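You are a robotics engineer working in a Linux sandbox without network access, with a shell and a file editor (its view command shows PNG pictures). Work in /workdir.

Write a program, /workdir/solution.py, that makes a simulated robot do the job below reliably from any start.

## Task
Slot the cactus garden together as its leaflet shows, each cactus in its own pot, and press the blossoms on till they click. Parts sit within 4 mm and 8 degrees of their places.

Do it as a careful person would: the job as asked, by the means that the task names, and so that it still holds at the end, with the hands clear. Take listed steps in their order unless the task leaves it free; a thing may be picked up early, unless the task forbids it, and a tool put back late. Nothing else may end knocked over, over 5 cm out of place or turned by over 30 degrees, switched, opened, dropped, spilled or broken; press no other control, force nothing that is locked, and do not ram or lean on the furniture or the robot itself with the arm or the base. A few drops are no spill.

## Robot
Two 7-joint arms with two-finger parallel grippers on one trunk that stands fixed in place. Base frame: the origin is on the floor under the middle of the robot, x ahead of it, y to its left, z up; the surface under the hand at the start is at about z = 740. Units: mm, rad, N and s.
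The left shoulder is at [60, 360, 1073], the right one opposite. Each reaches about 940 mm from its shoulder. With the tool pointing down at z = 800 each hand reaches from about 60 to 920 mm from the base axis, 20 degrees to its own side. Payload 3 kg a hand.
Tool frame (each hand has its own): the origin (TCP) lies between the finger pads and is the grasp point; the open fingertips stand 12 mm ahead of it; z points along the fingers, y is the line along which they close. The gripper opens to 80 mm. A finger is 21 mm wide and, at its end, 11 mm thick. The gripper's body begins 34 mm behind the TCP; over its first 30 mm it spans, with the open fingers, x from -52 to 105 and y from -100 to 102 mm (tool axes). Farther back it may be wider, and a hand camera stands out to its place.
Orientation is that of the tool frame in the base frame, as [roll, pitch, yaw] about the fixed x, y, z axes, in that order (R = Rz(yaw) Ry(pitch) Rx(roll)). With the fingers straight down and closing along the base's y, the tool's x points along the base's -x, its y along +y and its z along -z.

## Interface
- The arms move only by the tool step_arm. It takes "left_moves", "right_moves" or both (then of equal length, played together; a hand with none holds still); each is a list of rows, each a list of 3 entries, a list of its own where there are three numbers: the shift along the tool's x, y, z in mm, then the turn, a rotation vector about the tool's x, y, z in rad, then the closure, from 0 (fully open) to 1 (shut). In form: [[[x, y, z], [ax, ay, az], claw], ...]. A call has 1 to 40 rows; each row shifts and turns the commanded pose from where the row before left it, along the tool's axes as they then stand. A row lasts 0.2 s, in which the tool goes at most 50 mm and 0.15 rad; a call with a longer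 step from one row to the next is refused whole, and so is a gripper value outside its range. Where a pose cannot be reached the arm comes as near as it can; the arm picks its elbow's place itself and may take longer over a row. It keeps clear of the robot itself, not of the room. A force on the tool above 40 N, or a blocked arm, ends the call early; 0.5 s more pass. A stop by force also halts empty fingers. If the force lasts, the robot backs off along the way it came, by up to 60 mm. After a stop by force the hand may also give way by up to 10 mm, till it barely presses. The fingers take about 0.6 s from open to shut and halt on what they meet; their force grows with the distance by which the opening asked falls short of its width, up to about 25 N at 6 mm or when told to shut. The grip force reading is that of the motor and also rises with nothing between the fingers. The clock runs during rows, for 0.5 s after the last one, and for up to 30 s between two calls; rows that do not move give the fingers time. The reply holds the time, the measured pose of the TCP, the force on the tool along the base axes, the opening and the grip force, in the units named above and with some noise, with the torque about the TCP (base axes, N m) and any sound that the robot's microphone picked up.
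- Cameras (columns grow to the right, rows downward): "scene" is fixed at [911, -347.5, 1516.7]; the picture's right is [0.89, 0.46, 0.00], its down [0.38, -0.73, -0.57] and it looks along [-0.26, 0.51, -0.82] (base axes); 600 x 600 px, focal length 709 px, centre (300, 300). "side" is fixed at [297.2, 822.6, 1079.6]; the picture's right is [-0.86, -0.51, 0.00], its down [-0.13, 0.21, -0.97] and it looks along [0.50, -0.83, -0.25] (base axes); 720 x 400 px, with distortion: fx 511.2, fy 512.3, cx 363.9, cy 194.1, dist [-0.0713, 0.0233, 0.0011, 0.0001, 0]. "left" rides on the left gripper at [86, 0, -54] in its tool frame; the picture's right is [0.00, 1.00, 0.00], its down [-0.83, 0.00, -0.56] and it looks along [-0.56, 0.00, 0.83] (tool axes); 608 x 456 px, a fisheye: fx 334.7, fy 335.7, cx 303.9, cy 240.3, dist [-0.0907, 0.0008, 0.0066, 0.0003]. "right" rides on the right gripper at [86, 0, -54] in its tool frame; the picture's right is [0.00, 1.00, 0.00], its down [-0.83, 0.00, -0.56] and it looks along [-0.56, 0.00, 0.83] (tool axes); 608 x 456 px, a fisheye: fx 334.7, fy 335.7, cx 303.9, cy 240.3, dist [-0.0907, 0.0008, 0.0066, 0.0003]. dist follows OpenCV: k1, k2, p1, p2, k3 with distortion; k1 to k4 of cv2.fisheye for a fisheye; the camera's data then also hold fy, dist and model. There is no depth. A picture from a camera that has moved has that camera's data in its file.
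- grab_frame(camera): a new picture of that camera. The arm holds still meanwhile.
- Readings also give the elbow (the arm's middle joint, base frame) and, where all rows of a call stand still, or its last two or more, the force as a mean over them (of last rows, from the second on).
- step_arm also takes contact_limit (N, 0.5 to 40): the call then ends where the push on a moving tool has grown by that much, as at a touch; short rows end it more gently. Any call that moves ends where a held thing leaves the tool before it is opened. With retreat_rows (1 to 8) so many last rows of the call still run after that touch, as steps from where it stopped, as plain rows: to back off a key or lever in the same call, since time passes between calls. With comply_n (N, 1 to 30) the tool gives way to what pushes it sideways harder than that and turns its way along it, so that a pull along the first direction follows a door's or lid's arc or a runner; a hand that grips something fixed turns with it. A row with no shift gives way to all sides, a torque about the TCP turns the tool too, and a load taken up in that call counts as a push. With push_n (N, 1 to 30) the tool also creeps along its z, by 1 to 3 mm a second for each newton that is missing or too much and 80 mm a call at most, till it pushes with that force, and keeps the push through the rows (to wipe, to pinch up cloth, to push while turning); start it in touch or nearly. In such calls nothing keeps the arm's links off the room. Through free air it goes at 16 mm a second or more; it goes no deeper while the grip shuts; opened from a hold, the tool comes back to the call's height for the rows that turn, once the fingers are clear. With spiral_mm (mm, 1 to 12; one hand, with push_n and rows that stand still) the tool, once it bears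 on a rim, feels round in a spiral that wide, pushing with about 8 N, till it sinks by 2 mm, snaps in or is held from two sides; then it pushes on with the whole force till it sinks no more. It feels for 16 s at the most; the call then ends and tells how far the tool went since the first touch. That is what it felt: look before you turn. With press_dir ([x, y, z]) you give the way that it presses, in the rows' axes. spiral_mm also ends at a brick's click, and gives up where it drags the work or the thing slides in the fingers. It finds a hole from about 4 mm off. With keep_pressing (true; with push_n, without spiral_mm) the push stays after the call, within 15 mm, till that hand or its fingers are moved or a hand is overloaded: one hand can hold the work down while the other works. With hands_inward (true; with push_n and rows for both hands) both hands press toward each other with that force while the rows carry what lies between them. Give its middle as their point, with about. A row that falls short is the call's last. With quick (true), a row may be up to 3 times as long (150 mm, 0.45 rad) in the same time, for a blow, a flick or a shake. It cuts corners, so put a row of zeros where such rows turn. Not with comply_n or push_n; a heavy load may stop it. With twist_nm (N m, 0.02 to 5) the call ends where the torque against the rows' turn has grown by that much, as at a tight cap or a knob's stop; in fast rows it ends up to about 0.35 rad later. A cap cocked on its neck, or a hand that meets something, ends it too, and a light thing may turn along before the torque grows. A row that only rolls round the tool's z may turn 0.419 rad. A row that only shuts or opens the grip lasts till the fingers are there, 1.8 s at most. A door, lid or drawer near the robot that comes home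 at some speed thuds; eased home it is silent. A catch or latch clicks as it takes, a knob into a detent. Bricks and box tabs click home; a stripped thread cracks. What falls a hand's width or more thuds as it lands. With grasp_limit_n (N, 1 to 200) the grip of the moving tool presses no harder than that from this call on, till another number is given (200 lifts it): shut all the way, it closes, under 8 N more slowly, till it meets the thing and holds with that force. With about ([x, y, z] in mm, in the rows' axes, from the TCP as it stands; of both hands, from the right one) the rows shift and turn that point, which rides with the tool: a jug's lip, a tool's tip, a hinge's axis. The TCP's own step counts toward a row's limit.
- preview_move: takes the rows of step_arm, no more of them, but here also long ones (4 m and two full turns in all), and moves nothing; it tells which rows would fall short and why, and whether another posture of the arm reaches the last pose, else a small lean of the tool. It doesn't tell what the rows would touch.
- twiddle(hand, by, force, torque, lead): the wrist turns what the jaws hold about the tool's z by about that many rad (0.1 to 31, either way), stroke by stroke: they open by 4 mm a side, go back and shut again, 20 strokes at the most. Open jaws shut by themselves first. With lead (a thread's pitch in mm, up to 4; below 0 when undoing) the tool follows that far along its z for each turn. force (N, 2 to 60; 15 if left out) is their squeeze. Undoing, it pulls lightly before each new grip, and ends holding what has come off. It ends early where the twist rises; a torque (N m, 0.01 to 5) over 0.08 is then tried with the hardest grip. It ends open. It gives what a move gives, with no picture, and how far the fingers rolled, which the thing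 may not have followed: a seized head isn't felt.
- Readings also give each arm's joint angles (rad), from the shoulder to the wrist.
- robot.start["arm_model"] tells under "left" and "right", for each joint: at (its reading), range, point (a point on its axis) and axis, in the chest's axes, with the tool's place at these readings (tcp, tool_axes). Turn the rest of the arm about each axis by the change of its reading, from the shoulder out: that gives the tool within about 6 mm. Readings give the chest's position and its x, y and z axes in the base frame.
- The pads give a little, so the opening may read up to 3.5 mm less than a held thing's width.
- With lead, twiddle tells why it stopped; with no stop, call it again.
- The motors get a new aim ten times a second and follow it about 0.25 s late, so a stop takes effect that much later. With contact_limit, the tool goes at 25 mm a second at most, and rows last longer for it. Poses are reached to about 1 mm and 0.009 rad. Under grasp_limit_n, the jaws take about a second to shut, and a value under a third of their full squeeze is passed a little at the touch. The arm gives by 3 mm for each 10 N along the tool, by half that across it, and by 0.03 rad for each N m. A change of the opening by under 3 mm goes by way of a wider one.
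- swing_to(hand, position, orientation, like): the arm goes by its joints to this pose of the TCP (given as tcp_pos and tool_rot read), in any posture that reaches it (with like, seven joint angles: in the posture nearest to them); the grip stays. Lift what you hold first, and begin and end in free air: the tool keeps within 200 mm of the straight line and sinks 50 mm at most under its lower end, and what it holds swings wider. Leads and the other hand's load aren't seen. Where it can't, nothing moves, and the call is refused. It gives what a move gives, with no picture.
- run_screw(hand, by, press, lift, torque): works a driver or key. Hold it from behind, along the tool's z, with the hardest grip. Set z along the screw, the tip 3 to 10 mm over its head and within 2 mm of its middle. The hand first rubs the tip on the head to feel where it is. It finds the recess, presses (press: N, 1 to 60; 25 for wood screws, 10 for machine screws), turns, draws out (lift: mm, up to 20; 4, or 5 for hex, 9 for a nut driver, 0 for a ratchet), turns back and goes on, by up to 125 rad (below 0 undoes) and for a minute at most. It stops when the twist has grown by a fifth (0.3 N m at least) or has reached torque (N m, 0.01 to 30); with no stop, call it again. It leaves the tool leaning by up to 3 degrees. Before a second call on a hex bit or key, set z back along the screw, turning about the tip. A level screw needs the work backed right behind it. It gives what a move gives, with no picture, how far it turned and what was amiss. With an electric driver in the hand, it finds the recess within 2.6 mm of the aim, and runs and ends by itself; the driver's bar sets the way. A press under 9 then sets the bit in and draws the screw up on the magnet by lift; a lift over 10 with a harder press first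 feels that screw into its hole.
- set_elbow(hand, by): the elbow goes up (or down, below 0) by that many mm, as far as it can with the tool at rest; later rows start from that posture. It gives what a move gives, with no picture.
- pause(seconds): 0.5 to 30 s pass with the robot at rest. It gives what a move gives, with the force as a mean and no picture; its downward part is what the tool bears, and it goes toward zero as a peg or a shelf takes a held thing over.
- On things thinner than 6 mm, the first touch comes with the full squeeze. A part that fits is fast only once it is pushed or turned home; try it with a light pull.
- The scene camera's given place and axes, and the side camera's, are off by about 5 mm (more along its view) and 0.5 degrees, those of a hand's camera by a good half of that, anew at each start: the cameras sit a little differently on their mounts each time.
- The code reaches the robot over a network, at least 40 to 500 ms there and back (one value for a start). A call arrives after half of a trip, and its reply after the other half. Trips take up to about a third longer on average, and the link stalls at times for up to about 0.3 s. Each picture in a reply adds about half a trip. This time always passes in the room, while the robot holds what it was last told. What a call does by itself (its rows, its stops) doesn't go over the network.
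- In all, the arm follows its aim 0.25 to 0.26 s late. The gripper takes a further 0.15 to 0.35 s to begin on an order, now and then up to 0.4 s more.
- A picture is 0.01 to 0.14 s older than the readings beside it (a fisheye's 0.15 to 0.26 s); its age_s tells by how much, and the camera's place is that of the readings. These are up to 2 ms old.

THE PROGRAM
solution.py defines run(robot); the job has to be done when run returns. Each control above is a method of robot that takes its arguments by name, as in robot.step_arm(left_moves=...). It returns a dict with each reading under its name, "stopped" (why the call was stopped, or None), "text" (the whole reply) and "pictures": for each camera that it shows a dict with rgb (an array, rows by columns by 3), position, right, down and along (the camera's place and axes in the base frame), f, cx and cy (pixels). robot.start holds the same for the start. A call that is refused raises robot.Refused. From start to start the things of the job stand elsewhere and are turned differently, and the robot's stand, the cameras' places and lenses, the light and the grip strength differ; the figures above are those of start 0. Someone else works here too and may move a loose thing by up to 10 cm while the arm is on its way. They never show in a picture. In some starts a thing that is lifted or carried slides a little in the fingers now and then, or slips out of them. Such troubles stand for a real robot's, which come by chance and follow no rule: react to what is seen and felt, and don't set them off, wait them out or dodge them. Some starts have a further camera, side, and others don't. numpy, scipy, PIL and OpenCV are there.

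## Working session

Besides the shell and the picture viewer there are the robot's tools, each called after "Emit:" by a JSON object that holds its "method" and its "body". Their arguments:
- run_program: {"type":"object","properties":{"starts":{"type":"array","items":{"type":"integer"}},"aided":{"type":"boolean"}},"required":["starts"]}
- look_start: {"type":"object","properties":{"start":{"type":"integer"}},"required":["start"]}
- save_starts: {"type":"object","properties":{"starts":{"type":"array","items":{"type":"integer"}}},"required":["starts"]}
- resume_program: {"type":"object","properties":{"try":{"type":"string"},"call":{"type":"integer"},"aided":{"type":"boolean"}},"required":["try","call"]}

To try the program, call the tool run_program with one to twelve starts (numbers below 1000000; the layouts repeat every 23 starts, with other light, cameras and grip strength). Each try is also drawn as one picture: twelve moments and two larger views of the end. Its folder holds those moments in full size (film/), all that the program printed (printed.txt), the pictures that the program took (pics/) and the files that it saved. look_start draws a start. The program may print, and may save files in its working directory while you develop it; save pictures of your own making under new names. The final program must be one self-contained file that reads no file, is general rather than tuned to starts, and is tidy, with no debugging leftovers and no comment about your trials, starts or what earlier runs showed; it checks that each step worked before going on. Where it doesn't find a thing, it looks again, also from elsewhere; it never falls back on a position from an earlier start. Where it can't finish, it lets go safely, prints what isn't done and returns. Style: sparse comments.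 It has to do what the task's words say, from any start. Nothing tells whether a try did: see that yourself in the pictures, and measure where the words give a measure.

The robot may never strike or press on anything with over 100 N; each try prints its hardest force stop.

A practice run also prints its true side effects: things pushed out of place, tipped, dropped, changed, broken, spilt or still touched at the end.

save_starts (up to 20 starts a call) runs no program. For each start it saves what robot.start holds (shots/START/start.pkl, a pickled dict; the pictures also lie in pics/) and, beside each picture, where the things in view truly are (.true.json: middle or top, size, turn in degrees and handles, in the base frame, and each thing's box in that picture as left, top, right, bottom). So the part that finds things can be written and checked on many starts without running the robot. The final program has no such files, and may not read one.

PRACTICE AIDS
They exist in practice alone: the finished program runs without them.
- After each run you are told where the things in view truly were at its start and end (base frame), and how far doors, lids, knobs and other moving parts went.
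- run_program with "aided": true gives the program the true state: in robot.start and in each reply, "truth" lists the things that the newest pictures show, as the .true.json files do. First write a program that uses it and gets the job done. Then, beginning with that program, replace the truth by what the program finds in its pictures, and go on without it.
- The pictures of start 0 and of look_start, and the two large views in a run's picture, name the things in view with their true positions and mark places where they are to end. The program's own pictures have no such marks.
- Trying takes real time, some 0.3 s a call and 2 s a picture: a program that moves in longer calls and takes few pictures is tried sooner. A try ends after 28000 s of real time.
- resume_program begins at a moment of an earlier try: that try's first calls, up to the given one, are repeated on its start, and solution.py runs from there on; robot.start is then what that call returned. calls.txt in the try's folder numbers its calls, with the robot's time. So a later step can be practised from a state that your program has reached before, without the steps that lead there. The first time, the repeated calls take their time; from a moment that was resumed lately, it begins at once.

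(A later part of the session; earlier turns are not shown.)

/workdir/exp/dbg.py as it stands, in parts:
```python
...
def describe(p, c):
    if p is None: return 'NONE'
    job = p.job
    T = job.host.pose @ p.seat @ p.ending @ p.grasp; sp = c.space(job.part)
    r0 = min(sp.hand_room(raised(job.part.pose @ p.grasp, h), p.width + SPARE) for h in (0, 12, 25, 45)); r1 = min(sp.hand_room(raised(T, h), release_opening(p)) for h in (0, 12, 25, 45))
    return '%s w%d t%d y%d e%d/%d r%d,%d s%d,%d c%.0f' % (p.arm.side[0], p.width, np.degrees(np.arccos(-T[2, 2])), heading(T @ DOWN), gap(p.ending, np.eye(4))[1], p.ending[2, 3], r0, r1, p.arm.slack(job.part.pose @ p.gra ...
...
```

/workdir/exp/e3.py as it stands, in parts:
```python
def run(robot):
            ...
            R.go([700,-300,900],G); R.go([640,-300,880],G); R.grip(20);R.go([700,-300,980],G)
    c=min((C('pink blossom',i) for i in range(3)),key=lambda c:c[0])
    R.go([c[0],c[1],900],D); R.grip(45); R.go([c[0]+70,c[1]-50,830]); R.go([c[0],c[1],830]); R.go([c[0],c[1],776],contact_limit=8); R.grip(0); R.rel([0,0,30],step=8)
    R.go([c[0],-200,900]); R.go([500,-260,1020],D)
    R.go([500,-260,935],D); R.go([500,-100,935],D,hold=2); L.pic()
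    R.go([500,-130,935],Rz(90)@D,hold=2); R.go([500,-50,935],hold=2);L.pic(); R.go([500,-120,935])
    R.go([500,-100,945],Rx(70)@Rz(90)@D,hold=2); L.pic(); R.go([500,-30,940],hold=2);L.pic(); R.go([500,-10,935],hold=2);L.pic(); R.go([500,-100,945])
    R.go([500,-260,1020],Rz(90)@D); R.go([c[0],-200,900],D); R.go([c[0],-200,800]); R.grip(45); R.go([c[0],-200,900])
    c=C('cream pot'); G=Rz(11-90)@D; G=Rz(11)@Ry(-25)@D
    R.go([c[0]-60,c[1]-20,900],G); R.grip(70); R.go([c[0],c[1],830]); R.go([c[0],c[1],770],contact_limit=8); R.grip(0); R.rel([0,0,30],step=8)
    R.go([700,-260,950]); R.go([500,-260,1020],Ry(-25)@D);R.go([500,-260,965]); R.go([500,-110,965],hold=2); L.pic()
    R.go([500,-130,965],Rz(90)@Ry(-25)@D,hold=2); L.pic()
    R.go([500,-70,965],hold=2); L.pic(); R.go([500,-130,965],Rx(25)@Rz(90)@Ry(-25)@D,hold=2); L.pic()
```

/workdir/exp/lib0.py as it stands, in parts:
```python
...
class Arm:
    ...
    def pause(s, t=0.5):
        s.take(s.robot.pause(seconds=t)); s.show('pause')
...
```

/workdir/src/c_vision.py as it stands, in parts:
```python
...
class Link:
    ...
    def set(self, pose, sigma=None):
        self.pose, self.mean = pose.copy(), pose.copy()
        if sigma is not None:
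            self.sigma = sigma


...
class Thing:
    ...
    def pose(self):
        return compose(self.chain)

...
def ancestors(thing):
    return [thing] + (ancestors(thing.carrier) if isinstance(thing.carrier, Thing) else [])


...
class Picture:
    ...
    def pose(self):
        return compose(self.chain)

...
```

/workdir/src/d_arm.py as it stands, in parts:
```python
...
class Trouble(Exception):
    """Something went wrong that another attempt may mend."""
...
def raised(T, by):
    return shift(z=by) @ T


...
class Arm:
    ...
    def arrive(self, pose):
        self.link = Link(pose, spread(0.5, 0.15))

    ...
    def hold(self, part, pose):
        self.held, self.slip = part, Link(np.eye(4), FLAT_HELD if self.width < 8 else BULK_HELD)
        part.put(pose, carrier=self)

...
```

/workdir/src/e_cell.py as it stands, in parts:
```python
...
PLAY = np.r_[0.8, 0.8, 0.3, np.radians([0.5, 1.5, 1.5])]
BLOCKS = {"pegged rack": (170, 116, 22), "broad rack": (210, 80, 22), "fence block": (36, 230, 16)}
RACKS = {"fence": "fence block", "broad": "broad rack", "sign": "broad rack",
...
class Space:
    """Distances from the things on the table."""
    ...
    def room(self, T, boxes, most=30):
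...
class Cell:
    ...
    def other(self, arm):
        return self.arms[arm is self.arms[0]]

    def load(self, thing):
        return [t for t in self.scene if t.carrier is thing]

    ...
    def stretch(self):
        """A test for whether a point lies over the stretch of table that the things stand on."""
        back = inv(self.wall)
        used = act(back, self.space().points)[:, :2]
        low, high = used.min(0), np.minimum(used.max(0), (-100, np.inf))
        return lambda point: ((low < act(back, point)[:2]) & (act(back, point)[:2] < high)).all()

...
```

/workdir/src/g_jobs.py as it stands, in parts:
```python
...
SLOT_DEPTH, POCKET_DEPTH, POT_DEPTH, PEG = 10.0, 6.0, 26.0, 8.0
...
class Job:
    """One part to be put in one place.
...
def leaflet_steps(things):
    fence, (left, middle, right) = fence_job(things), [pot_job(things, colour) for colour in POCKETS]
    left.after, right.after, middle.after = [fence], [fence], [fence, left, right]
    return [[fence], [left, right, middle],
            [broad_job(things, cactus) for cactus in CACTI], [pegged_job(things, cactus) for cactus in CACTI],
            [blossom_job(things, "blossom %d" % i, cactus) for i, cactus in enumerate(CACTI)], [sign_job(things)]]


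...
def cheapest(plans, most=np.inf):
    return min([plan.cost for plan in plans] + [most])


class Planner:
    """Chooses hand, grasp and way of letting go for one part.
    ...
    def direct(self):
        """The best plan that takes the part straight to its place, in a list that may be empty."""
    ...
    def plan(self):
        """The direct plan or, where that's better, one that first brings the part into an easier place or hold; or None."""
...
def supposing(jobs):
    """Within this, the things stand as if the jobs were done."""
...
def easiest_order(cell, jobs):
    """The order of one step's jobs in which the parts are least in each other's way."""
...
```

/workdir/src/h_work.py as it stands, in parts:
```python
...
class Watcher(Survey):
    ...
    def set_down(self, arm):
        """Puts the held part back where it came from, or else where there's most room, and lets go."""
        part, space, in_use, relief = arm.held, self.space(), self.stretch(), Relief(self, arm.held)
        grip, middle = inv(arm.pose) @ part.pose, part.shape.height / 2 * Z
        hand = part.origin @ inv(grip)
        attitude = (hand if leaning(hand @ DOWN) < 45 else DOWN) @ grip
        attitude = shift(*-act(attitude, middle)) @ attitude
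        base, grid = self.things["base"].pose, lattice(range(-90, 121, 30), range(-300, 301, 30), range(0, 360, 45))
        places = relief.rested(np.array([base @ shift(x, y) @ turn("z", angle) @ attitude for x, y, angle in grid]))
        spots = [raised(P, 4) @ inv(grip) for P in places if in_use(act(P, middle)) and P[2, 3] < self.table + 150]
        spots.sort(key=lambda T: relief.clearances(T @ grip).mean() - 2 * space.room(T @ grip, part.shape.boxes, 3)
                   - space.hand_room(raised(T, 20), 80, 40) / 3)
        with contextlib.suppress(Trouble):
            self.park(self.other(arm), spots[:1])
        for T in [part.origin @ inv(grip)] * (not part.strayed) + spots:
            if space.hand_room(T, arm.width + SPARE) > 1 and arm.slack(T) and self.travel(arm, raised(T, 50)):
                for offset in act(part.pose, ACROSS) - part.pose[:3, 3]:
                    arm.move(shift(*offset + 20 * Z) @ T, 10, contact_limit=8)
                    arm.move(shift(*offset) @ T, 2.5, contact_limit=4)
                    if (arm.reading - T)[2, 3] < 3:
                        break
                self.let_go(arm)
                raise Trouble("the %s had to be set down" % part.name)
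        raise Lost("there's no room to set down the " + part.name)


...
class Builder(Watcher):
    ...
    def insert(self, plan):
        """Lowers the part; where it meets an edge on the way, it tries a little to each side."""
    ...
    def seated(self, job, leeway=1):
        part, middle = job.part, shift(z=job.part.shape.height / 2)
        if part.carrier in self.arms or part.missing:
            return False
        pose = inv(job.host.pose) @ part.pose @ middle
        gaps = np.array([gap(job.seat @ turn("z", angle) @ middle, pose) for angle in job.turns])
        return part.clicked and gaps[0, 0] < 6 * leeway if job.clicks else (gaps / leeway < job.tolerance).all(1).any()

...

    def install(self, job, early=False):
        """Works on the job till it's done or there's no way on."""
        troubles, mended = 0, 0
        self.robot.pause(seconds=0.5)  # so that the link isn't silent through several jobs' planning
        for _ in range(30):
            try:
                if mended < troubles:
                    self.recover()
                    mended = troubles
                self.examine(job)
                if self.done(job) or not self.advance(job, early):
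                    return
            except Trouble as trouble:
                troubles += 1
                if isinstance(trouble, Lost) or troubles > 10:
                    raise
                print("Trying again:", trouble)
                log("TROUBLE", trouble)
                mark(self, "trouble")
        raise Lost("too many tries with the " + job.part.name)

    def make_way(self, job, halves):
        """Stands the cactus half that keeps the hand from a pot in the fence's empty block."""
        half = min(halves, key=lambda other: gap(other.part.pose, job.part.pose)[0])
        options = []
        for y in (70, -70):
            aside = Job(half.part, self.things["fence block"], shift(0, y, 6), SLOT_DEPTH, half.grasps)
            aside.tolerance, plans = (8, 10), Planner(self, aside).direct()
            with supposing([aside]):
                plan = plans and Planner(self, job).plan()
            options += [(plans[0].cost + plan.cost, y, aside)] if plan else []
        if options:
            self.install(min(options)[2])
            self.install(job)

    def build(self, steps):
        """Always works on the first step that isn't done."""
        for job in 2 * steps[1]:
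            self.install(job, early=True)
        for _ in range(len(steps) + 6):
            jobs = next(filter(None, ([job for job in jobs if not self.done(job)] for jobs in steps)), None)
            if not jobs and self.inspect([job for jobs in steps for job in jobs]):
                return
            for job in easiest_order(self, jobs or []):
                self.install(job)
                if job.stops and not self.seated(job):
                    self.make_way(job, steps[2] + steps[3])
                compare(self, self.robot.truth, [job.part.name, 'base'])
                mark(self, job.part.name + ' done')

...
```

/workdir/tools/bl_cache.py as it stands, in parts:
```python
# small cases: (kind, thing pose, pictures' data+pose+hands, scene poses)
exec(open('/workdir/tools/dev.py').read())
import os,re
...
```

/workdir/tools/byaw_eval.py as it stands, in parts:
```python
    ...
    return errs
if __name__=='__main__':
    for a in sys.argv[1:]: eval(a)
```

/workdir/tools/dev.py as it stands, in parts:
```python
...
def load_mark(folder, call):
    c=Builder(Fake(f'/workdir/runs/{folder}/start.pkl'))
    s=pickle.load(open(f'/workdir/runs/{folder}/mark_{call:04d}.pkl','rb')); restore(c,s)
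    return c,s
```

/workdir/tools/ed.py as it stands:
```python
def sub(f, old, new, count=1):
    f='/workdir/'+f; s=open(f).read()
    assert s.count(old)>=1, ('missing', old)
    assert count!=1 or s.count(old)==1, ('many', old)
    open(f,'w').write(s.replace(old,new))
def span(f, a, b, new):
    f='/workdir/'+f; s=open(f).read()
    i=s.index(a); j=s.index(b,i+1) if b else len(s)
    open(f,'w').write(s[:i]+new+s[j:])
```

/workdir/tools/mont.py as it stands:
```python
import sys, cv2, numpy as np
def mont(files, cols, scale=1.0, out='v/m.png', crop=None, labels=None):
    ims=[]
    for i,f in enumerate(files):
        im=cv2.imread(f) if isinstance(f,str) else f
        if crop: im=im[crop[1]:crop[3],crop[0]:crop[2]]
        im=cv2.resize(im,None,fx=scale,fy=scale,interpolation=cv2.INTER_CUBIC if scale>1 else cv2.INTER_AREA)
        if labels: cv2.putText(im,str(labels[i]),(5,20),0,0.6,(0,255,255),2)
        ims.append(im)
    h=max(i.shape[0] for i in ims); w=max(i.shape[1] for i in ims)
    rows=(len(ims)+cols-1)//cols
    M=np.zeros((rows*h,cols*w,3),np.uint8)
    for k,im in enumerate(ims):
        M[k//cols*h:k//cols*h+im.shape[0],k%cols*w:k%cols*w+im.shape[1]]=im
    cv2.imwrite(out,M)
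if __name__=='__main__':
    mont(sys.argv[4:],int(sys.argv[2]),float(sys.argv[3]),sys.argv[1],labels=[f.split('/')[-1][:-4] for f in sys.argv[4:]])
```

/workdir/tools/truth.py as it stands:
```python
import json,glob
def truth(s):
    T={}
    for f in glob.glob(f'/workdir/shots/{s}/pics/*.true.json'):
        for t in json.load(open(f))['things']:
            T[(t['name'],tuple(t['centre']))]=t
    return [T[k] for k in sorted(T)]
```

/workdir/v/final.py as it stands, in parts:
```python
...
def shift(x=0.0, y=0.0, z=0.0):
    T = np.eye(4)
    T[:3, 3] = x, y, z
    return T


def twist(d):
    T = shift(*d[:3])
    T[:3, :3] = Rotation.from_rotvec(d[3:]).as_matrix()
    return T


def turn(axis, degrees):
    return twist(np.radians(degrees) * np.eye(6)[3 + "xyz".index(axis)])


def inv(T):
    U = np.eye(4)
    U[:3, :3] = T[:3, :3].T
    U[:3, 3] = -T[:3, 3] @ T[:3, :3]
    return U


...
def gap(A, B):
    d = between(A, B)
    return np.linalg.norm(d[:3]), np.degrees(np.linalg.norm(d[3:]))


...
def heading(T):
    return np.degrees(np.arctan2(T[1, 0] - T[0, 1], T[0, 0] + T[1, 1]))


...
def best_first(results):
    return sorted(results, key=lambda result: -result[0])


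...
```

```bash
cd /workdir && export OMP_NUM_THREADS=1 OPENBLAS_NUM_THREADS=1 && cat > /tmp/t1.py <<'E'
exec(open('/workdir/tools/dev.py').read())
import os; os.chdir('/tmp')
c,s=load_mark('036_start40',121)
for n in ('base','blue pot','orange pot','cream pot','leaflet'): print(n,c.things[n].pose[:3,3],heading(c.things[n].pose))
print([a.shoulder for a in c.arms])
st=pickle.load(open('/workdir/shots/17/start.pkl','rb')) if os.path.exists('/workdir/shots/17/start.pkl') else None
steps=leaflet_steps(c.things)
blue,cream,orange=steps[1]
def put(n,x,y,a): c.things[n].put(shift(x,y,c.table)@turn('z',a))
put('blue pot',798,62,-3); put('cream pot',834,-112,8); put('orange pot',800,140,-3)
for job in steps[1]:
    t=time.time(); P=Planner(c,job); p=P.plan(); print(job.part.name,describe(p,c),time.time()-t, len(P.finals), len(P.stations))
with supposing([cream,orange]):
    P=Planner(c,blue); p=P.plan(); print(describe(p,c), len(P.finals), len(P.stations), cheapest(P.finals))
E
python3 /tmp/t1.py
```

```text
base [705.62  84.59 740.16] -0.09723149611628017
blue pot [799.    63.54 741.13] 176.99546508177178
orange pot [804.59 149.36 741.59] -3.457646012774901
cream pot [ 832.68 -110.84  740.97] -172.588723445884
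leaflet [853.4  162.2  743.99] -0.20631781755193576
[array([  60.3,  359.3, 1073.3]), array([  60.3, -360.7, 1073.3])]
blue pot l w53 t15 y-1 e13/5 r1,5 s22,55 c41 35.469197273254395 80 18
cream pot r w53 t14 y179 e0/0 r9,7 s24,47 c6 1.9554998874664307 80 24
orange pot l w53 t0 y0 e0/0 r3,9 s22,49 c15 14.385868787765503 80 40
NONE 0 0 inf
```

```bash
cd /workdir && python3 - <<'E'
import sys; sys.path.insert(0,'tools')
import cv2, numpy as np
fs=['045_left','049_left','056_left','063_right','067_right','082_left','087_left','092_left','100_left','129_left','137_left','154_left']
ims=[]
for f in fs:
    im=cv2.imread(f'runs/042_start132/pics/{f}.png'); im=np.clip(im*1.5,0,255).astype(np.uint8); im=cv2.resize(im,None,fx=0.7,fy=0.7); cv2.putText(im,f,(5,20),0,0.6,(0,255,255),2); ims.append(im)
cv2.imwrite('v/a.png',np.vstack([np.hstack(ims[i:i+4]) for i in (0,4,8)]))
E
```

```text
(no output)
```

View /workdir/v/a.png

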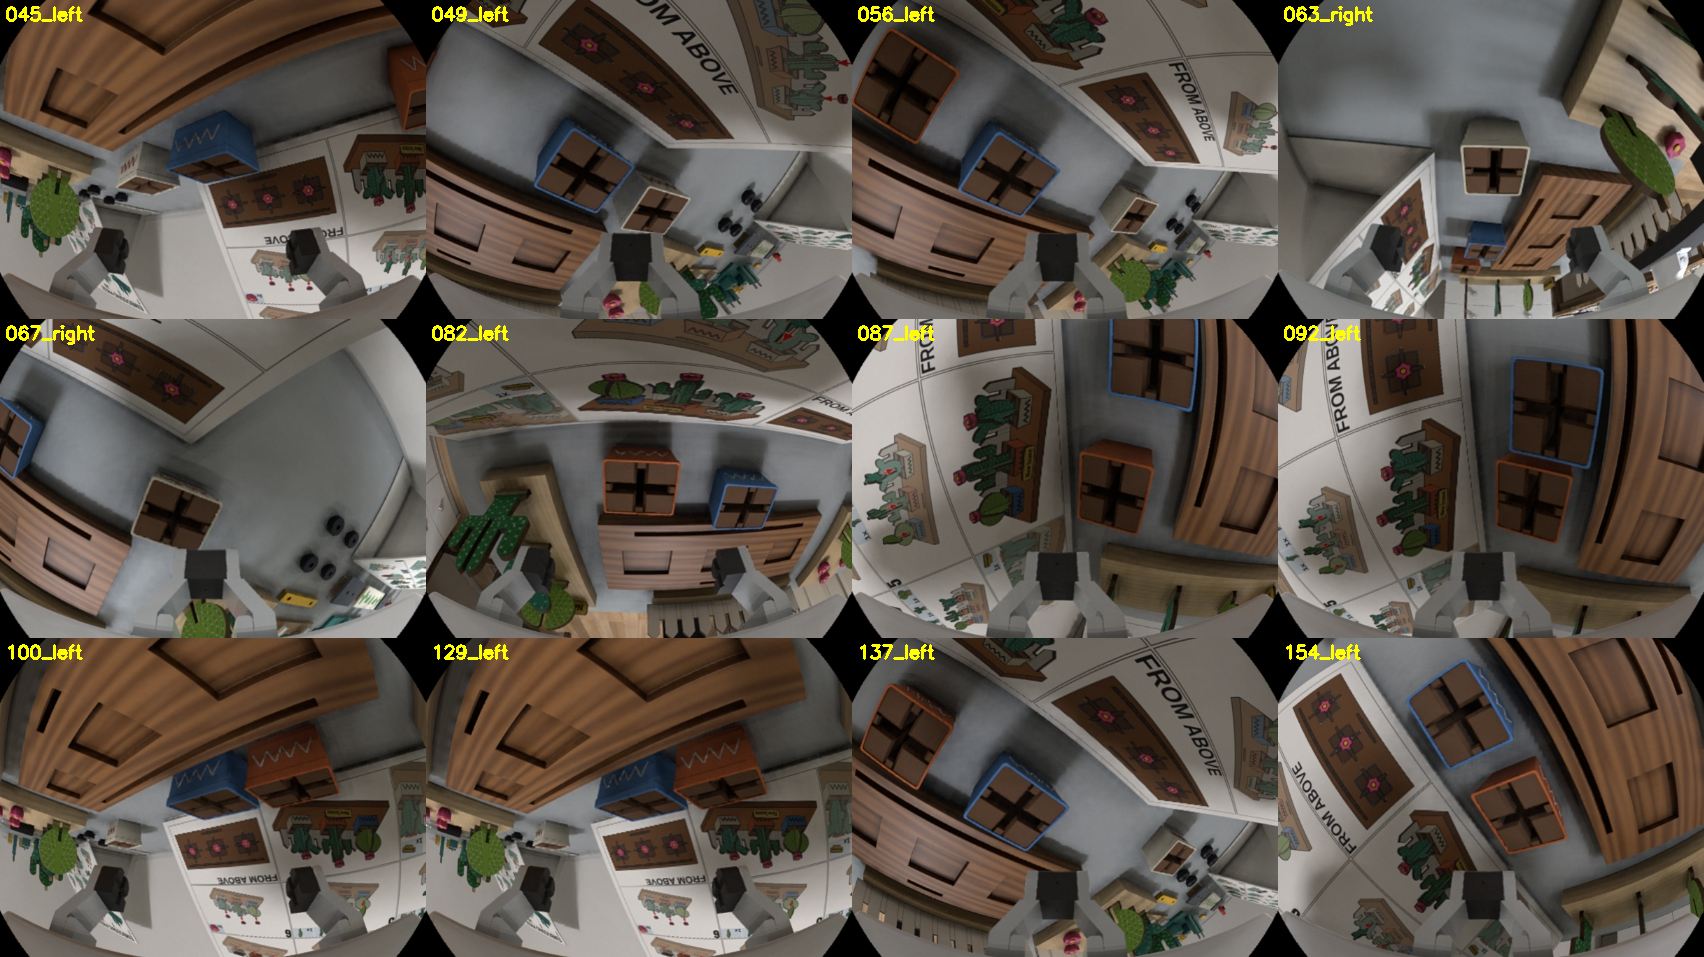

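```bash
cd /workdir && export OMP_NUM_THREADS=1 OPENBLAS_NUM_THREADS=1 && ls exp && cat > /tmp/t2.py <<'E'
exec(open('/workdir/tools/dev.py').read())
import os; os.chdir('/tmp')
c,s=load_mark('036_start40',121)
steps=leaflet_steps(c.things)
blue,cream,orange=steps[1]
def put(n,x,y,a): c.things[n].put(shift(x,y,c.table)@turn('z',a))
put('blue pot',798,62,-3); put('cream pot',834,-112,8); put('orange pot',800,130,-3)
if sys.argv[1]=='a':
  for sl in (0,1):
    for job in (blue,orange):
        job.slides=sl
        t=time.time(); P=Planner(c,job); p=P.plan(); print(sl,job.part.name,describe(p,c),round(time.time()-t), len(P.finals), len(P.stations),flush=True)
else:
  with supposing([cream,orange]):
    for half in steps[2]:
      for y in (70,-70):
        t=time.time()
        aside = Job(half.part, c.things["fence block"], shift(0, y, 6), SLOT_DEPTH, half.grasps)
        plans=Planner(c,aside).direct()
        with supposing([aside]):
            P=Planner(c,blue); n=len(P.finals); p=P.plan()
            print(half.part.name,y,cheapest(plans),n,cheapest(P.finals),describe(p,c),round(time.time()-t),flush=True)
E
python3 /tmp/t2.py a > /tmp/a.txt 2>&1 & python3 /tmp/t2.py b > /tmp/b.txt 2>&1; wait; cat /tmp/a.txt /tmp/b.txt
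```

```text
dbg.py
e1.py
e2.py
e3.py
e4.py
e5.py
e6.py
e7.py
e8.py
e9.py
lib0.py
0 blue pot NONE 8 80 18
0 orange pot NONE 6 80 40
1 blue pot l w0 t21 y-19 e0/0 r7,5 s31,26 c44 SLIDE [  5 -19] 34 80 18
1 orange pot l w0 t21 y13 e0/0 r6,7 s27,30 c16 SLIDE [ 0 20] 22 80 40
broad round 70 2.1066878634042796 80 6.916159547600958 l w0 t15 y-2 e0/0 r12,11 s16,25 c31 SLIDE [ 0 55] 47
broad round -70 2.1066878634042796 80 6.916159547600958 l w0 t15 y-2 e0/0 r12,16 s16,17 c30 SLIDE [ 9 34] 35
broad tall 70 0.10952380952381091 0 inf NONE 3
broad tall -70 0.10952380952381091 0 inf NONE 3
broad paddle 70 5.319819473252297 80 10.028510344935333 l w53 t8 y179 e0/0 r2,4 s22,42 c25 9
broad paddle -70 5.319819473252297 80 10.028510344935333 l w53 t8 y179 e0/0 r2,4 s22,42 c25 11
```

```bash
cd /workdir && ls tools; head -c 1500 exp/e7.py; echo ------; head -c 1200 exp/e8.py; echo -----; head -c 1200 exp/e9.py; for f in tools/*.py; do echo "$f: $(grep -m1 '^#' $f | cut -c1-150)"; done
```

```text
bl_cache.py
bl_eval.py
build.sh
byaw_cache.py
byaw_data.py
byaw_eval.py
cam.py
dev.py
ed.py
final.py
joints.py
leaf.py
lg.sh
maps.py
mem.py
mem2.py
mont.py
moved.py
offline.py
paramfit.py
plans.py
reach.py
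resurvey.py
rp.sh
show.py
tl.sh
top.py
trace.py
truth.py
use.sh
SEED, ROOMY = 1, 0
def DROPS(rng): return list(rng.choice(['pot', 'pot', 'broad', 'pegged', 'blossom', 'pot', 'broad', 'pegged', 'blossom', 'sign', 'fence'], 3, replace=False))
------
_pick = _Builder.pick
_once = []
def pick(self, plan):
    _pick(self, plan)
    if not _once and plan.job.part.name == 'fence':
        _once.append(1)
        base = self.things['base']
        d = (61, -88, -40, 88)[int(abs(self.robot.start['left_tcp_pos'][0]) * 10) % 4]
        base.link.set(base.pose @ shift(-7, d) @ turn('z', 1.5))
        log('INJECT base belief', d)
_Builder.pick = pick
-----
def run(robot):
    c = Builder(Counted(robot)); A, B = c.arms
    rots = Rotation.random(1500, random_state=0).as_matrix()
    plateA = shift(-9, 0, 12) @ turn('y', 90)            # along +x, closing along y, camera towards the foot
    configs = {
        'plate66': (plateA, 40, shift(z=66) @ turn('z', 90) @ DOWN, 15),
        'opposed x': (shift(z=4), 45, shift(z=24) @ turn('z', 90) @ DOWN, 63),
        'opposed par': (shift(z=0), 50, shift(z=28) @ DOWN, 63),
        'pot side': (shift(-20, 0, 16) @ turn('y', 90), 52, shift(5, 0, 24) @ turn('y', 30) @ turn('z', 180) @ DOWN, 63),
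        'fence': (shift(-9, 92, 34) @ turn('y', 90) @ turn('z', 90), 68, shift(z=43) @ turn('z', 90) @ DOWN, 15),
        'sign': (shift(-9, 0, 15) @ turn('y', 90) @ turn('z', 90), 31, shift(z=30) @ turn('y', 54) @ turn('z', 180) @ DOWN, 76),
    }
    for name, (ga, wa, gb, wb) in configs.items():
        best = []
        for R in rots:
            P = shift(560, 0, 1060); P[:3, :3] = R
            poses = [(A, P @ ga), (A, P @ ga @ shift(z=-120)), (B, P @ gb), (B, P @ gb @ shift(z=-150))]
            slack = min(a.slack(T) for a, T in poses)
            if slack > 8:
                a, b = A.spheres(Ptools/bl_cache.py: # small cases: (kind, thing pose, pictures' data+pose+hands, scene poses)
tools/bl_eval.py: 
tools/byaw_cache.py: 
tools/byaw_data.py: 
tools/byaw_eval.py: 
tools/cam.py: 
tools/dev.py: 
tools/ed.py: 
tools/final.py: # names
tools/joints.py: 
tools/leaf.py: 
tools/maps.py: 
tools/mem.py: 
tools/mem2.py: 
tools/mont.py: 
tools/moved.py: 
tools/offline.py: 
tools/paramfit.py: 
tools/plans.py: 
tools/reach.py: 
tools/resurvey.py: 
tools/show.py: # show.py folder call names(comma) scale [crop radius]
tools/top.py: 
tools/trace.py: 
tools/truth.py: 
```

```bash
cd /workdir && for d in runs/0[23]*; do [ -f $d/log.txt ] && grep -q surveyed $d/log.txt && echo "$(( ${d##*start} % 23 )) $d $(grep -m1 surveyed $d/log.txt)"; done | sort -n | awk '{a[$1]=a[$1]" "$2":"$3} END {for (k in a) print k, a[k]}' | sort -n | sed 's/runs\///g'
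```

```text
0  030_start23:#30
1  020_start1:#30 024_start1:#30 025_start1:#30 030_start24:#30
2  020_start2:#36 024_start2:#36 025_start2:#36 029_start2:#36 032_start25:#36
3  028_start3:#30 030_start26:#36
4  028_start4:#30 032_start27:#30 033_start27:#30 034_start27:#30 035_start27:#30
5  020_start5:#30 024_start5:#30 025_start5:#30 030_start28:#30
6  028_start6:#36 032_start29:#36
7  030_start30:#30 039_start53:#30
8  028_start8:#30 032_start31:#30 033_start31:#30 034_start31:#30
9  028_start9:#30 029_start9:#30
10  024_start10:#36 025_start10:#35 032_start33:#32 038_start102:#38 039_start56:#32
11  028_start11:#30 032_start34:#30
12  035_start35:#30 038_start104:#30 039_start58:#30
13  029_start13:#30 035_start36:#28 038_start105:#30
14  030_start37:#30
15  030_start38:#30 039_start61:#30
16  020_start16:#30 024_start16:#30 025_start16:#30 035_start39:#30 036_start39:#30
17  029_start17:#30 035_start40:#30 036_start40:#30
18  029_start18:#30 035_start41:#30 036_start41:#30
19  020_start19:#30 035_start42:#30 036_start42:#30
20  029_start20:#36 035_start43:#30 036_start43:#30
21  030_start44:#30
22  024_start22:#30 025_start22:#30 036_start45:#30
```

```bash
cd /workdir && cat tools/ed.py && cat tools/final.py && cat src/d_arm.py | sed -n 95,263p
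```

```text
def sub(f, old, new, count=1):
    f='/workdir/'+f; s=open(f).read()
    assert s.count(old)>=1, ('missing', old)
    assert count!=1 or s.count(old)==1, ('many', old)
    open(f,'w').write(s.replace(old,new))
def span(f, a, b, new):
    f='/workdir/'+f; s=open(f).read()
    i=s.index(a); j=s.index(b,i+1) if b else len(s)
    open(f,'w').write(s[:i]+new+s[j:])
import re,glob,ast,sys
out=[]
for f in sorted(glob.glob('/workdir/src/*.py')):
    for l in open(f):
        s=l.strip()
        if re.match(r'(log|keep|mark|compare)\(',s) or s.endswith('# dbg') or re.match(r'if .*: log\(',s): continue
        out.append(l)
t=''.join(out).rstrip('\n')+'\n'
ast.parse(t)
open(sys.argv[1] if len(sys.argv)>1 else '/workdir/solution.py','w').write(t)
print(len(out),'lines; longest',max(map(len,out)))
# names
import builtins,symtable
tree=ast.parse(t)
top=symtable.symtable(t,'s','exec')
defined={s.get_name() for s in top.get_symbols() if s.is_assigned() or s.is_imported() or s.is_namespace()}
used=set()
def walk(tab):
    for s in tab.get_symbols():
        if s.is_referenced() and (s.is_global() or tab is top):
            used.add(s.get_name())
            if s.get_name() not in defined and not hasattr(builtins,s.get_name()): print('UNDEFINED',s.get_name(),tab.get_name())
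    for c in tab.get_children(): walk(c)
walk(top)
print('unused globals',defined-used-{'run'})
attrs={n.attr for n in ast.walk(tree) if isinstance(n,ast.Attribute) and isinstance(n.ctx,ast.Load)}
meth={n.name for c in ast.walk(tree) if isinstance(c,ast.ClassDef) for n in c.body if isinstance(n,ast.FunctionDef)}
stored={n.attr for n in ast.walk(tree) if isinstance(n,ast.Attribute) and isinstance(n.ctx,ast.Store)}
print('unused attrs',(meth|stored)-attrs-{'__init__'})

for fn in ast.walk(tree):
    if isinstance(fn,ast.FunctionDef):
        names=[n for n in ast.walk(fn) if isinstance(n,ast.Name)]
        un={n.id for n in names if isinstance(n.ctx,ast.Store)}|{a.arg for a in fn.args.args}
        un-={n.id for n in names if isinstance(n.ctx,ast.Load)}|{'_','self'}
        if un: print('unused in',fn.name,un)
    def posture(self, T, like=None):
        """The angles for the pose, or None: elbow high, wrist bent, joints far from their stops and near to like."""
        key = T.round(2).tobytes(), like is None or like.tobytes()
            q = self.solutions(inv(self.root) @ T)
            q = q[(self.margin(q) > 2) & (np.abs(q[:, 2]) < 1.2)]
            cost = q[:, 2] ** 2 + (q[:, 4] / 2) ** 2 + 10 / np.minimum(self.margin(q), 30) + (0.3 - q[:, 5]).clip(0)
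            cost += 0 if like is None else ((q - like) ** 2).sum(1) / 2
            self.known[key] = q[cost.argmin()] if len(q) else None

    def spheres(self, q):
        """Centres and radii that enclose the arm from the elbow on."""
        elbow, wrist, T = self.frames(q)
        hand = np.array([(0, y, -85, 58) for y in (-60, -20, 20, 60)] + [(0, 80, -55, 42), (0, -80, -55, 42)] + [
            (90, 0, -66, 32), (0, 45, -12, 30), (0, -45, -12, 30), (0, 0, -135, 62), (0, 0, -210, 75)])
        return np.vstack([np.c_[act(T, hand[:, :3]), hand[:, 3]], np.c_[np.linspace(wrist, elbow, 7), np.full(7, 75)]])


class Arm:
    def __init__(self, robot, side):
        self.robot, self.side, self.sign = robot, side, 1 if side == "left" else -1
        self.reply, self.joints = robot.start, Joints(robot.start, side)
        self.shoulder = self.joints.root[:3, 3]
        self.opening, self.held, self.slip = self.width, None, Link(np.eye(4), spread(1, 1))
        self.shunned = []  # poses at which something went wrong
        self.arrive(self.reading)
        first = robot.start["pictures"][side]
        self.mount = Link(inv(self.pose) @ camera_pose(first), spread(3, 0.5))
        self.white = white_point(first["rgb"])

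    @property
    def pose(self):
        return self.link.pose

    @property
    def chain(self):
        return [self.link, self.slip]

    @property
    def reading(self):
        T = shift(*self.reply[self.side + "_tcp_pos"])
        T[:3, :3] = Rotation.from_euler("xyz", self.reply[self.side + "_tool_rot"]).as_matrix()
        return T

    @property
    def angles(self):
        return self.joints.mirror * self.reply[self.side + "_joint angles"]

    @property
    def width(self):
        return self.reply[self.side + "_gripper_width"]

    @property
    def boxes(self):
        """What of the hand blocks a camera's sight; the bracket doesn't."""
        return hand_boxes(self.width)[:-1]

    def arrive(self, pose):
        self.link = Link(pose, spread(0.5, 0.15))

    def slack(self, T):
        """Degrees left to the nearest stop of a joint, or 0 out of reach."""
        q = self.joints.posture(T)
        return 0 if q is None else self.joints.margin(q)

    def spheres(self, T=None, q=None):
        """Spheres round the arm and what it holds, as it stands or with the hand at T."""
        q = self.angles if T is None else self.joints.posture(T) if q is None else q
        if not self.held:
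            return self.joints.spheres(q)
        load = act((self.pose if T is None else T) @ inv(self.pose) @ self.held.pose, self.held.shape.hull[::10])
        return np.vstack([self.joints.spheres(q), np.c_[load, np.zeros(len(load))]])

    def rows(self, poses):
        closure = float(np.clip(1 - self.opening / 80, 0, 1))
        steps = [between(A, B) for A, B in zip([self.pose] + poses, poses)]
        return {self.side + "_moves": [[d[:3].tolist(), d[3:].tolist(), closure] for d in steps]}

    def reaches(self, poses):
        return "fall short" not in self.robot.preview_move(**self.rows(poses))["text"]

    def run(self, poses, **options):
        """Plays the poses as rows. Returns whether the hand got to the last one."""
        for first in range(0, len(poses), 40):
            batch, start = poses[first:first + 40], self.pose
            self.reply = self.robot.step_arm(**self.rows(batch), **options)
            if self.reply["stopped"] or "out of reach" in self.reply["text"]:
                on_line = re.search(r"stopped in row (\d+).*on the row's line", self.reply["text"])
                rows = list(zip([start] + batch, batch))[:int(on_line[1])][-4:] if on_line else []
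                way = [T for A, B in rows for T in straight(A, B, 0.3)] or [self.reading]
                self.arrive(min(way, key=lambda T: np.linalg.norm((T - self.reading)[:3, 3])))
                self.check_hold()
                return False
            self.settle(batch[-1], gap(start, batch[-1])[0])
            self.check_hold()
        return True

    def check_hold(self):
        """Notes a click of the held part; raises Trouble if the fingers have lost it."""
        part = self.held
        if not part:
            return
        part.clicked |= "snap" in self.reply["text"] or "click" in self.reply["text"]
        if self.width < 0.6 * part.shape.size.min():
            self.lose()
            raise Trouble("the %s has slipped out of the hand" % part.name)

    def settle(self, target, distance):
        """After a short move the commanded pose is more exact than the reading."""
        off, angle = gap(target, self.reading)
        trust = 0.3 * min(1, distance / 80) if off < 4 and angle < 1.2 else 0.6
        self.arrive(target @ twist(trust * between(target, self.reading)))

    def move(self, target, step=30, **options):
        pause = [] if "contact_limit" in options else [target] * 2
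        return self.run(straight(self.pose, target, step) + pause, **options)

    def swing(self, target, angles):
        """Goes there by the joints. Returns False if the robot won't."""
        try:
            self.reply = self.robot.swing_to(
                hand=self.side, position=target[:3, 3].tolist(),
                orientation=Rotation.from_matrix(target[:3, :3]).as_euler("xyz").tolist(),
                like=(angles * self.joints.mirror).tolist())
        except self.robot.Refused:
            log("refused", traceback.format_exc().strip().split("\n")[-1][-60:], self.side, target[:3, 3], self.pose[:3, 3], *DEBUG_APART(self, target))
            return False
        if self.reply["stopped"]:
            self.arrive(self.reading)
            self.check_hold()
            raise Trouble("the %s hand was stopped on its way: %s" % (self.side, self.reply["stopped"]))
        self.settle(target, 100)
        self.check_hold()
        if np.abs(self.angles - angles).max() > 0.2 or gap(target, self.reading)[0] > 3.5: log("SWING", self.angles - angles, gap(target, self.reading))
        return True

    def glide(self, target, angles):
        """Goes there in rows along the way that the joints would take. Returns whether it could."""
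        stops = [self.pose] + [self.joints.frames(q)[2] for q in np.linspace(self.angles, angles, 7)[1:-1]] + [target]
        poses = [T for A, B in zip(stops, stops[1:]) for T in straight(A, B, 40)]
        log("glide", len(poses), target[:3, 3], self.pose[:3, 3])
        return len(poses) <= 40 and self.reaches(poses) and self.run(poses + [target] * 2)

    def grip(self, opening):
        self.opening = opening
        self.run([self.pose])

    def close_on(self, part, width):
        """Shuts the fingers; opens them again and returns False unless they stop on the part."""
        self.grip(0)
        log(" width", self.width, width, self.reply[self.side + "_force"])
        least = min(width, part.shape.size[0]) if part.shape.guise else width
        gripped = least - 3.7 < self.width < width + 3
        if not gripped:
            self.grip(min(width + SPARE, 80))
        return gripped

    def hold(self, part, pose):
        self.held, self.slip = part, Link(np.eye(4), FLAT_HELD if self.width < 8 else BULK_HELD)
        part.put(pose, carrier=self)

    def lose(self):
        """The held part lies somewhere under the hand from now on."""
        part, self.held = self.held, None
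        part.put(part.pose)
        part.missing = part.strayed = True
```

```bash
cd /workdir && export OMP_NUM_THREADS=1 OPENBLAS_NUM_THREADS=1 && python3 - <<'E'
import sys; sys.path.insert(0,'tools')
from ed import *
span('src/h_work.py','    def make_way(self, job, halves):','    def build(self, steps):','''    def make_way(self, job, halves):
        """Stands a cactus half that keeps the hand from a pot, or from its pocket, in the fence's empty block."""
        places, options = (job.part.pose, job.host.pose @ job.seat), []
        nearest = [min(halves, key=lambda other: gap(other.part.pose, T)[0]) for T in places]
        for half, y in itertools.product(dict.fromkeys(nearest), (70, -70)):
            self.keep_in_touch()
            aside = Job(half.part, self.things["fence block"], shift(0, y, 6), SLOT_DEPTH, half.grasps)
            aside.tolerance, plans = (8, 10), Planner(self, aside).direct()
            with supposing([aside]):
                plan = plans and Planner(self, job).plan()
            options += [(-plans[0].cost - plan.cost, aside)] if plan else []
        if options:
            self.install(best_first(options)[0][1])
            self.install(job)

''')
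sub('src/h_work.py','''        self.robot.pause(seconds=0.5)  # so that the link isn't silent through several jobs' planning
''','''        self.keep_in_touch()
''')
sub('src/h_work.py','''    def install(self, job, early=False):''','''    def keep_in_touch(self):
        """Breaks the silence on the link between two long spells of planning."""
        self.robot.pause(seconds=0.5)

    def install(self, job, early=False):''')
sub('src/h_work.py','''            for job in easiest_order(self, jobs or []):
                self.install(job)
''','''            for job in easiest_order(self, jobs or []):
                job.slides = max(job.slides, 2)
                self.install(job)
''')
E
grep -n "def best_first" -A3 src/*.py
cat > tools/kin.py <<'E'
# kin.py seed...: the planner alone, with ideal handling, on jittered layouts
exec(open('/workdir/tools/dev.py').read())
import os; os.chdir('/tmp')
MARKS={0:('030_start23',30),1:('030_start24',30),2:('032_start25',36),3:('030_start26',36),4:('035_start27',30),5:('030_start28',30),6:('032_start29',36),7:('039_start53',30),8:('034_start31',30),9:('029_start9',30),10:('039_start56',32),11:('032_start34',30),12:('039_start58',30),13:('038_start105',30),14:('030_start37',30),15:('039_start61',30),16:('036_start39',30),17:('036_start40',30),18:('036_start41',30),19:('036_start42',30),20:('036_start43',30),21:('030_start44',30),22:('036_start45',30)}
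LINES=[]
def log(*a): LINES.append(' '.join(map(str,a)))
def mark(*a): pass
def compare(*a): pass
def keep(*a): pass
class Kin(_Builder):
    def keep_in_touch(s): pass
    def examine(s,job): pass
    def recover(s): pass
    def inspect(s,jobs): return True
    def slide(s,plan):
        part=plan.job.part; d=(plan.target-part.pose@plan.grasp)[:3,3]*(1,1,0)
        for k in (1,1,1,0.5,0.5,0):
            T=shift(*d+k*s.rng.normal(size=3)*(3,3,0))@part.pose@turn('z',k*s.rng.normal())
            if Space([t for t in s.scene if t is not part],-np.inf).room(T,part.shape.boxes)>0.5: break
        part.put(T); s.acts.append('slide '+part.name[0])
    def pick(s,plan):
        arm,part=plan.arm,plan.job.part
        arm.arrive(raised(part.pose@plan.grasp,50)); arm.reply=dict(arm.reply,**{arm.side+'_gripper_width':plan.width-1})
        part.origin=part.pose; arm.hold(part,raised(part.pose,50)@twist(s.rng.normal(size=6)*(0.5,0.5,0.5,0.003,0.003,0.003)))
    def hand_over(s,plan):
        part=plan.job.part; part.carrier.held=None; P=part.pose; part.put(P)
        plan.arm.arrive(P@plan.grasp); plan.arm.reply=dict(plan.arm.reply,**{plan.arm.side+'_gripper_width':plan.width-1}); plan.arm.hold(part,P); s.acts.append('relay '+part.name[0])
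    def set_down(s,arm):
        part,arm.held=arm.held,None; part.put(part.origin); s.acts.append('setdown '+part.name); raise Trouble('set down')
    def place(s,plan):
        job=plan.job; plan.arm.held=None
        job.part.put(job.host.pose@plan.seat,PLAY,job.host)
        if job.depth==0: s.acts.append('stop '+job.part.name[0])
        elif job.host.name=='fence block': s.acts.append('ASIDE '+job.part.name)
        elif job.part.is_pot or job.part.name=='fence': s.acts.append('%s in(%.0f)'%(job.part.name[0],plan.cost))
        job.part.clicked=True
def jitter(c,rng):
    def shake(t,sx,sy,sa,least,far=None):
        others=Space([o for o in c.scene if t not in ancestors(o)],-np.inf); use=c.stretch()
        for _ in range(200):
            d=rng.normal(size=2)*(sx,sy) if not far else turn('z',rng.uniform(0,360))[:2,0]*rng.uniform(30,far)
            T=shift(*d)@t.pose@turn('z',rng.normal()*sa)
            if others.room(raised(T,1),t.shape.boxes)>least and use(T[:3,3]): t.link.set(T); return
    for n in ('broad rack','pegged rack'): shake(c.things[n],12,8,4,6)
    pots=[t for t in c.scene if t.is_pot]
    for t in pots: shake(t,3,15,5,12)
    if rng.random()<0.4: shake(pots[rng.integers(3)],0,0,15,5,100)
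def simulate(seed,prepare=None):
    del LINES[:]; t0=time.process_time()
    c,_=load_mark(*MARKS[seed%23]); c.__class__=Kin; c.rng=np.random.default_rng(seed); c.acts=[]; c.robot.truth=None
    (prepare or jitter)(c,c.rng)
    steps=leaflet_steps(c.things)
    start={t.name[0]:np.r_[(inv(c.things['base'].pose)@t.pose)[:2,3],heading(t.pose)].round().astype(int).tolist() for t in c.scene if t.is_pot}
    try: c.build(steps)
    except Trouble as e: c.acts.append('LOST %s'%e)
    left=[j.part.name for js in steps for j in js if not c.seated(j)]
    print(seed,seed%23,'FAIL %s'%left if left else 'ok',round(time.process_time()-t0),start,', '.join(c.acts),flush=True)
    open('/tmp/kin_%d.log'%seed,'w').write('\n'.join(LINES))
if __name__=='__main__':
    for seed in map(int,sys.argv[1:]): simulate(seed)
E
(python3 tools/kin.py $(seq 17 2 120) > /tmp/kinA.txt 2>&1 &) ; (python3 tools/kin.py $(seq 18 2 120) > /tmp/kinB.txt 2>&1 &); sleep 570; cat /tmp/kinA.txt /tmp/kinB.txt
```

```text
src/a_math.py:70:def best_first(results):
src/a_math.py-71-    return sorted(results, key=lambda result: -result[0])
src/a_math.py-72-
src/a_math.py-73-
Traceback (most recent call last):
  File "/workdir/tools/kin.py", line 10, in <module>
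    class Kin(_Builder):
              ^^^^^^^^
NameError: name '_Builder' is not defined. Did you mean: 'Builder'?
Traceback (most recent call last):
  File "/workdir/tools/kin.py", line 10, in <module>
    class Kin(_Builder):
              ^^^^^^^^
NameError: name '_Builder' is not defined. Did you mean: 'Builder'?
```

```bash
cd /workdir && export OMP_NUM_THREADS=1 OPENBLAS_NUM_THREADS=1 && sed -i 's/class Kin(_Builder)/class Kin(Builder)/' tools/kin.py && (python3 tools/kin.py $(seq 17 2 120) > /tmp/kinA.txt 2>&1 &) ; cd /workdir; export OMP_NUM_THREADS=1 OPENBLAS_NUM_THREADS=1; (python3 tools/kin.py $(seq 18 2 120) > /tmp/kinB.txt 2>&1 &); sleep 20; cat /tmp/kinA.txt /tmp/kinB.txt; if pgrep -f kin.py >/dev/null; then sleep 500; fi; cat /tmp/kinA.txt /tmp/kinB.txt
```

```text
17 17 FAIL ['blossom 2', 'sign'] 207 {'b': [102, -68, -177], 'o': [106, 99, 2], 'c': [102, -158, -170]} slide b, slide o, stop o, f in(4), b in(6), o in(1), c in(2)
19 19 ok 171 {'b': [129, -219, 110], 'o': [100, 118, -168], 'c': [107, 5, 13]} stop b, stop c, slide o, f in(0), b in(7), c in(7), o in(1)
18 18 ok 251 {'b': [96, -89, 8], 'o': [95, 74, 6], 'c': [96, -4, -180]} slide b, slide c, stop c, slide o, f in(0), b in(39), c in(8), o in(0)
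```

```bash
cd /workdir && tail -22 /tmp/kin_17.log; echo; head -20 /tmp/kin_18.log; grep -E "blossom 2|sign" runs/036_start40/log.txt | head; grep -E "^(blossom|sign)" runs/029_start17/log.txt | head -20
```

```text
broad paddle l w5 t7 y-90 e0/0 r15,18 s54,33 c1 
broad paddle l w5 t7 y-90 e0/0 r30,18 s54,34 c0 HELD
broad round l w5 t0 y-90 e0/0 r30,14 s63,58 c0 
broad round l w5 t0 y-89 e0/0 r30,15 s63,58 c0 HELD
pegged tall r w5 t7 y0 e0/24 r9,6 s46,31 c6 
pegged tall r w5 t8 y0 e0/24 r30,6 s46,31 c4 HELD
pegged round l w5 t15 y179 e0/24 r4,9 s16,42 c13 
pegged round l w5 t15 y179 e0/24 r29,10 s17,41 c3 HELD
pegged paddle r w5 t0 y0 e0/24 r29,6 s55,40 c4 
pegged paddle r w5 t0 y0 e0/24 r30,5 s55,41 c4 HELD
blossom 0 l w22 t0 y-90 e0/0 r3,7 s26,61 c7 
blossom 0 l w22 t0 y-90 e0/0 r27,7 s28,61 c1 HELD
blossom 1 l w22 t0 y149 e0/0 r3,10 s28,26 c7 
blossom 1 l w22 t0 y-89 e0/0 r30,10 s31,52 c0 HELD
blossom 2 NONE 
blossom 2 NONE 
blossom 2 NONE 
blossom 2 NONE 
blossom 2 NONE 
blossom 2 NONE 
blossom 2 NONE 
blossom 2 NONE 
blue pot r w0 t24 y83 e0/0 r18,13 s39,41 c56 SLIDE [  1 -35] 
blue pot r w53 t15 y179 e13/5 r17,1 s25,18 c52 
cream pot r w0 t24 y-59 e0/0 r16,17 s28,39 c32 SLIDE [-17 -31] 
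cream pot r w53 t7 y149 e0/0 r8,8 s17,51 c26 @[-36 -82]/-29 
cream pot r w53 t7 y149 e0/0 r30,8 s21,51 c23 @[-36 -82]/-29 HELD
cream pot r w53 t12 y0 e13/5 r8,8 s54,41 c13 
orange pot l w0 t33 y-35 e0/0 r9,14 s38,19 c28 SLIDE [   2 -120] 
orange pot r w53 t8 y0 e0/0 r5,2 s8,43 c19 
blue pot r w53 t15 y179 e13/5 r5,1 s25,18 c52 
cream pot r w53 t12 y0 e13/5 r8,8 s54,41 c13 
orange pot r w53 t8 y0 e0/0 r5,2 s8,43 c19 
fence r w5 t8 y89 e0/0 r19,11 s59,23 c1 
fence r w5 t8 y88 e0/0 r30,11 s64,23 c0 HELD
blue pot r w53 t15 y179 e13/5 r4,1 s25,18 c52 
blue pot r w53 t15 y179 e13/5 r26,1 s28,18 c39 HELD
cream pot r w53 t12 y0 e13/5 r10,8 s54,41 c13 
cream pot r w53 t12 y179 e13/5 r30,7 s59,41 c8 HELD
orange pot r w53 t8 y0 e0/0 r3,11 s8,43 c19 
orange pot r w53 t7 y0 e0/0 r30,10 s13,43 c0 HELD
broad tall l w5 t0 y-90 e0/0 r25,30 s48,35 c0 
base [-0.2 -0.  -0. ] -0.1; fence [ 0.2 -0.1  0.2] -0.5; broad round [ 0.   0.6 -0.3] 0.1; broad tall [-0.2  0.1 -0.4] 0.1; broad paddle [-0.3  0.3 -0.3] 0.3; pegged round [-0.8 -0.2  0.1] 0.0; pegged tall [-0.7  0.6 -0.1] -0.2 tilt 3; pegged paddle [-0.6 -0.3 -0.2] 0.0; sign [ 0.6 -0.1 -0.3] 0.3; blossom 0 [-0.8  0.4 -0.4] 29.6; blossom 1 [-0.4  0.2 -0.5] 29.7; blossom 2 [-0.5  0.8 -0.6] -29.8; blue pot [-0.7  0.3  0.4] 0.6; orange pot [ 0.1 -0.5  0.4] 0.2; cream pot [-0.7  0.1  0.1] 0.2
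blossom 2 NONE 
base [ 0.5  0.5 -0.1] -0.2; blossom 2 [-0.8 -0.1  0.2] -30.0
#481 blossom 2 done t=1368 cpu=695
blossom 2 NONE 
base [ 0.5  0.5 -0.1] -0.2; blossom 2 [-0.8 -0.1  0.2] -30.0
#481 blossom 2 done t=1368 cpu=696
blossom 2 NONE 
base [ 0.5  0.5 -0.1] -0.2; blossom 2 [-0.8 -0.1  0.2] -30.0
#481 blossom 2 done t=1368 cpu=697
blossom 0 l w22 t0 y-89 e0/0 r3,7 s27,62 c7 
blossom 0 l w25 t1 y-89 e0/0 r28,6 s30,62 c2 HELD
blossom 1 r w22 t0 y149 e0/0 r3,10 s61,21 c7 
blossom 1 r w24 t1 y-152 e0/0 r28,10 s59,24 c1 HELD
blossom 2 r w22 t0 y90 e0/0 r3,10 s56,41 c7 
blossom 2 r w24 t1 y88 e0/0 r30,9 s56,38 c0 HELD
sign r w66 t52 y179 e0/0 r5,4 s17,45 c12 
sign r w65 t52 y179 e0/0 r30,4 s24,45 c3 HELD
sign l w66 t52 y179 e0/4 r5,5 s34,32 c8 
sign l w65 t52 y-179 e0/4 r24,5 s39,32 c6 HELD
```

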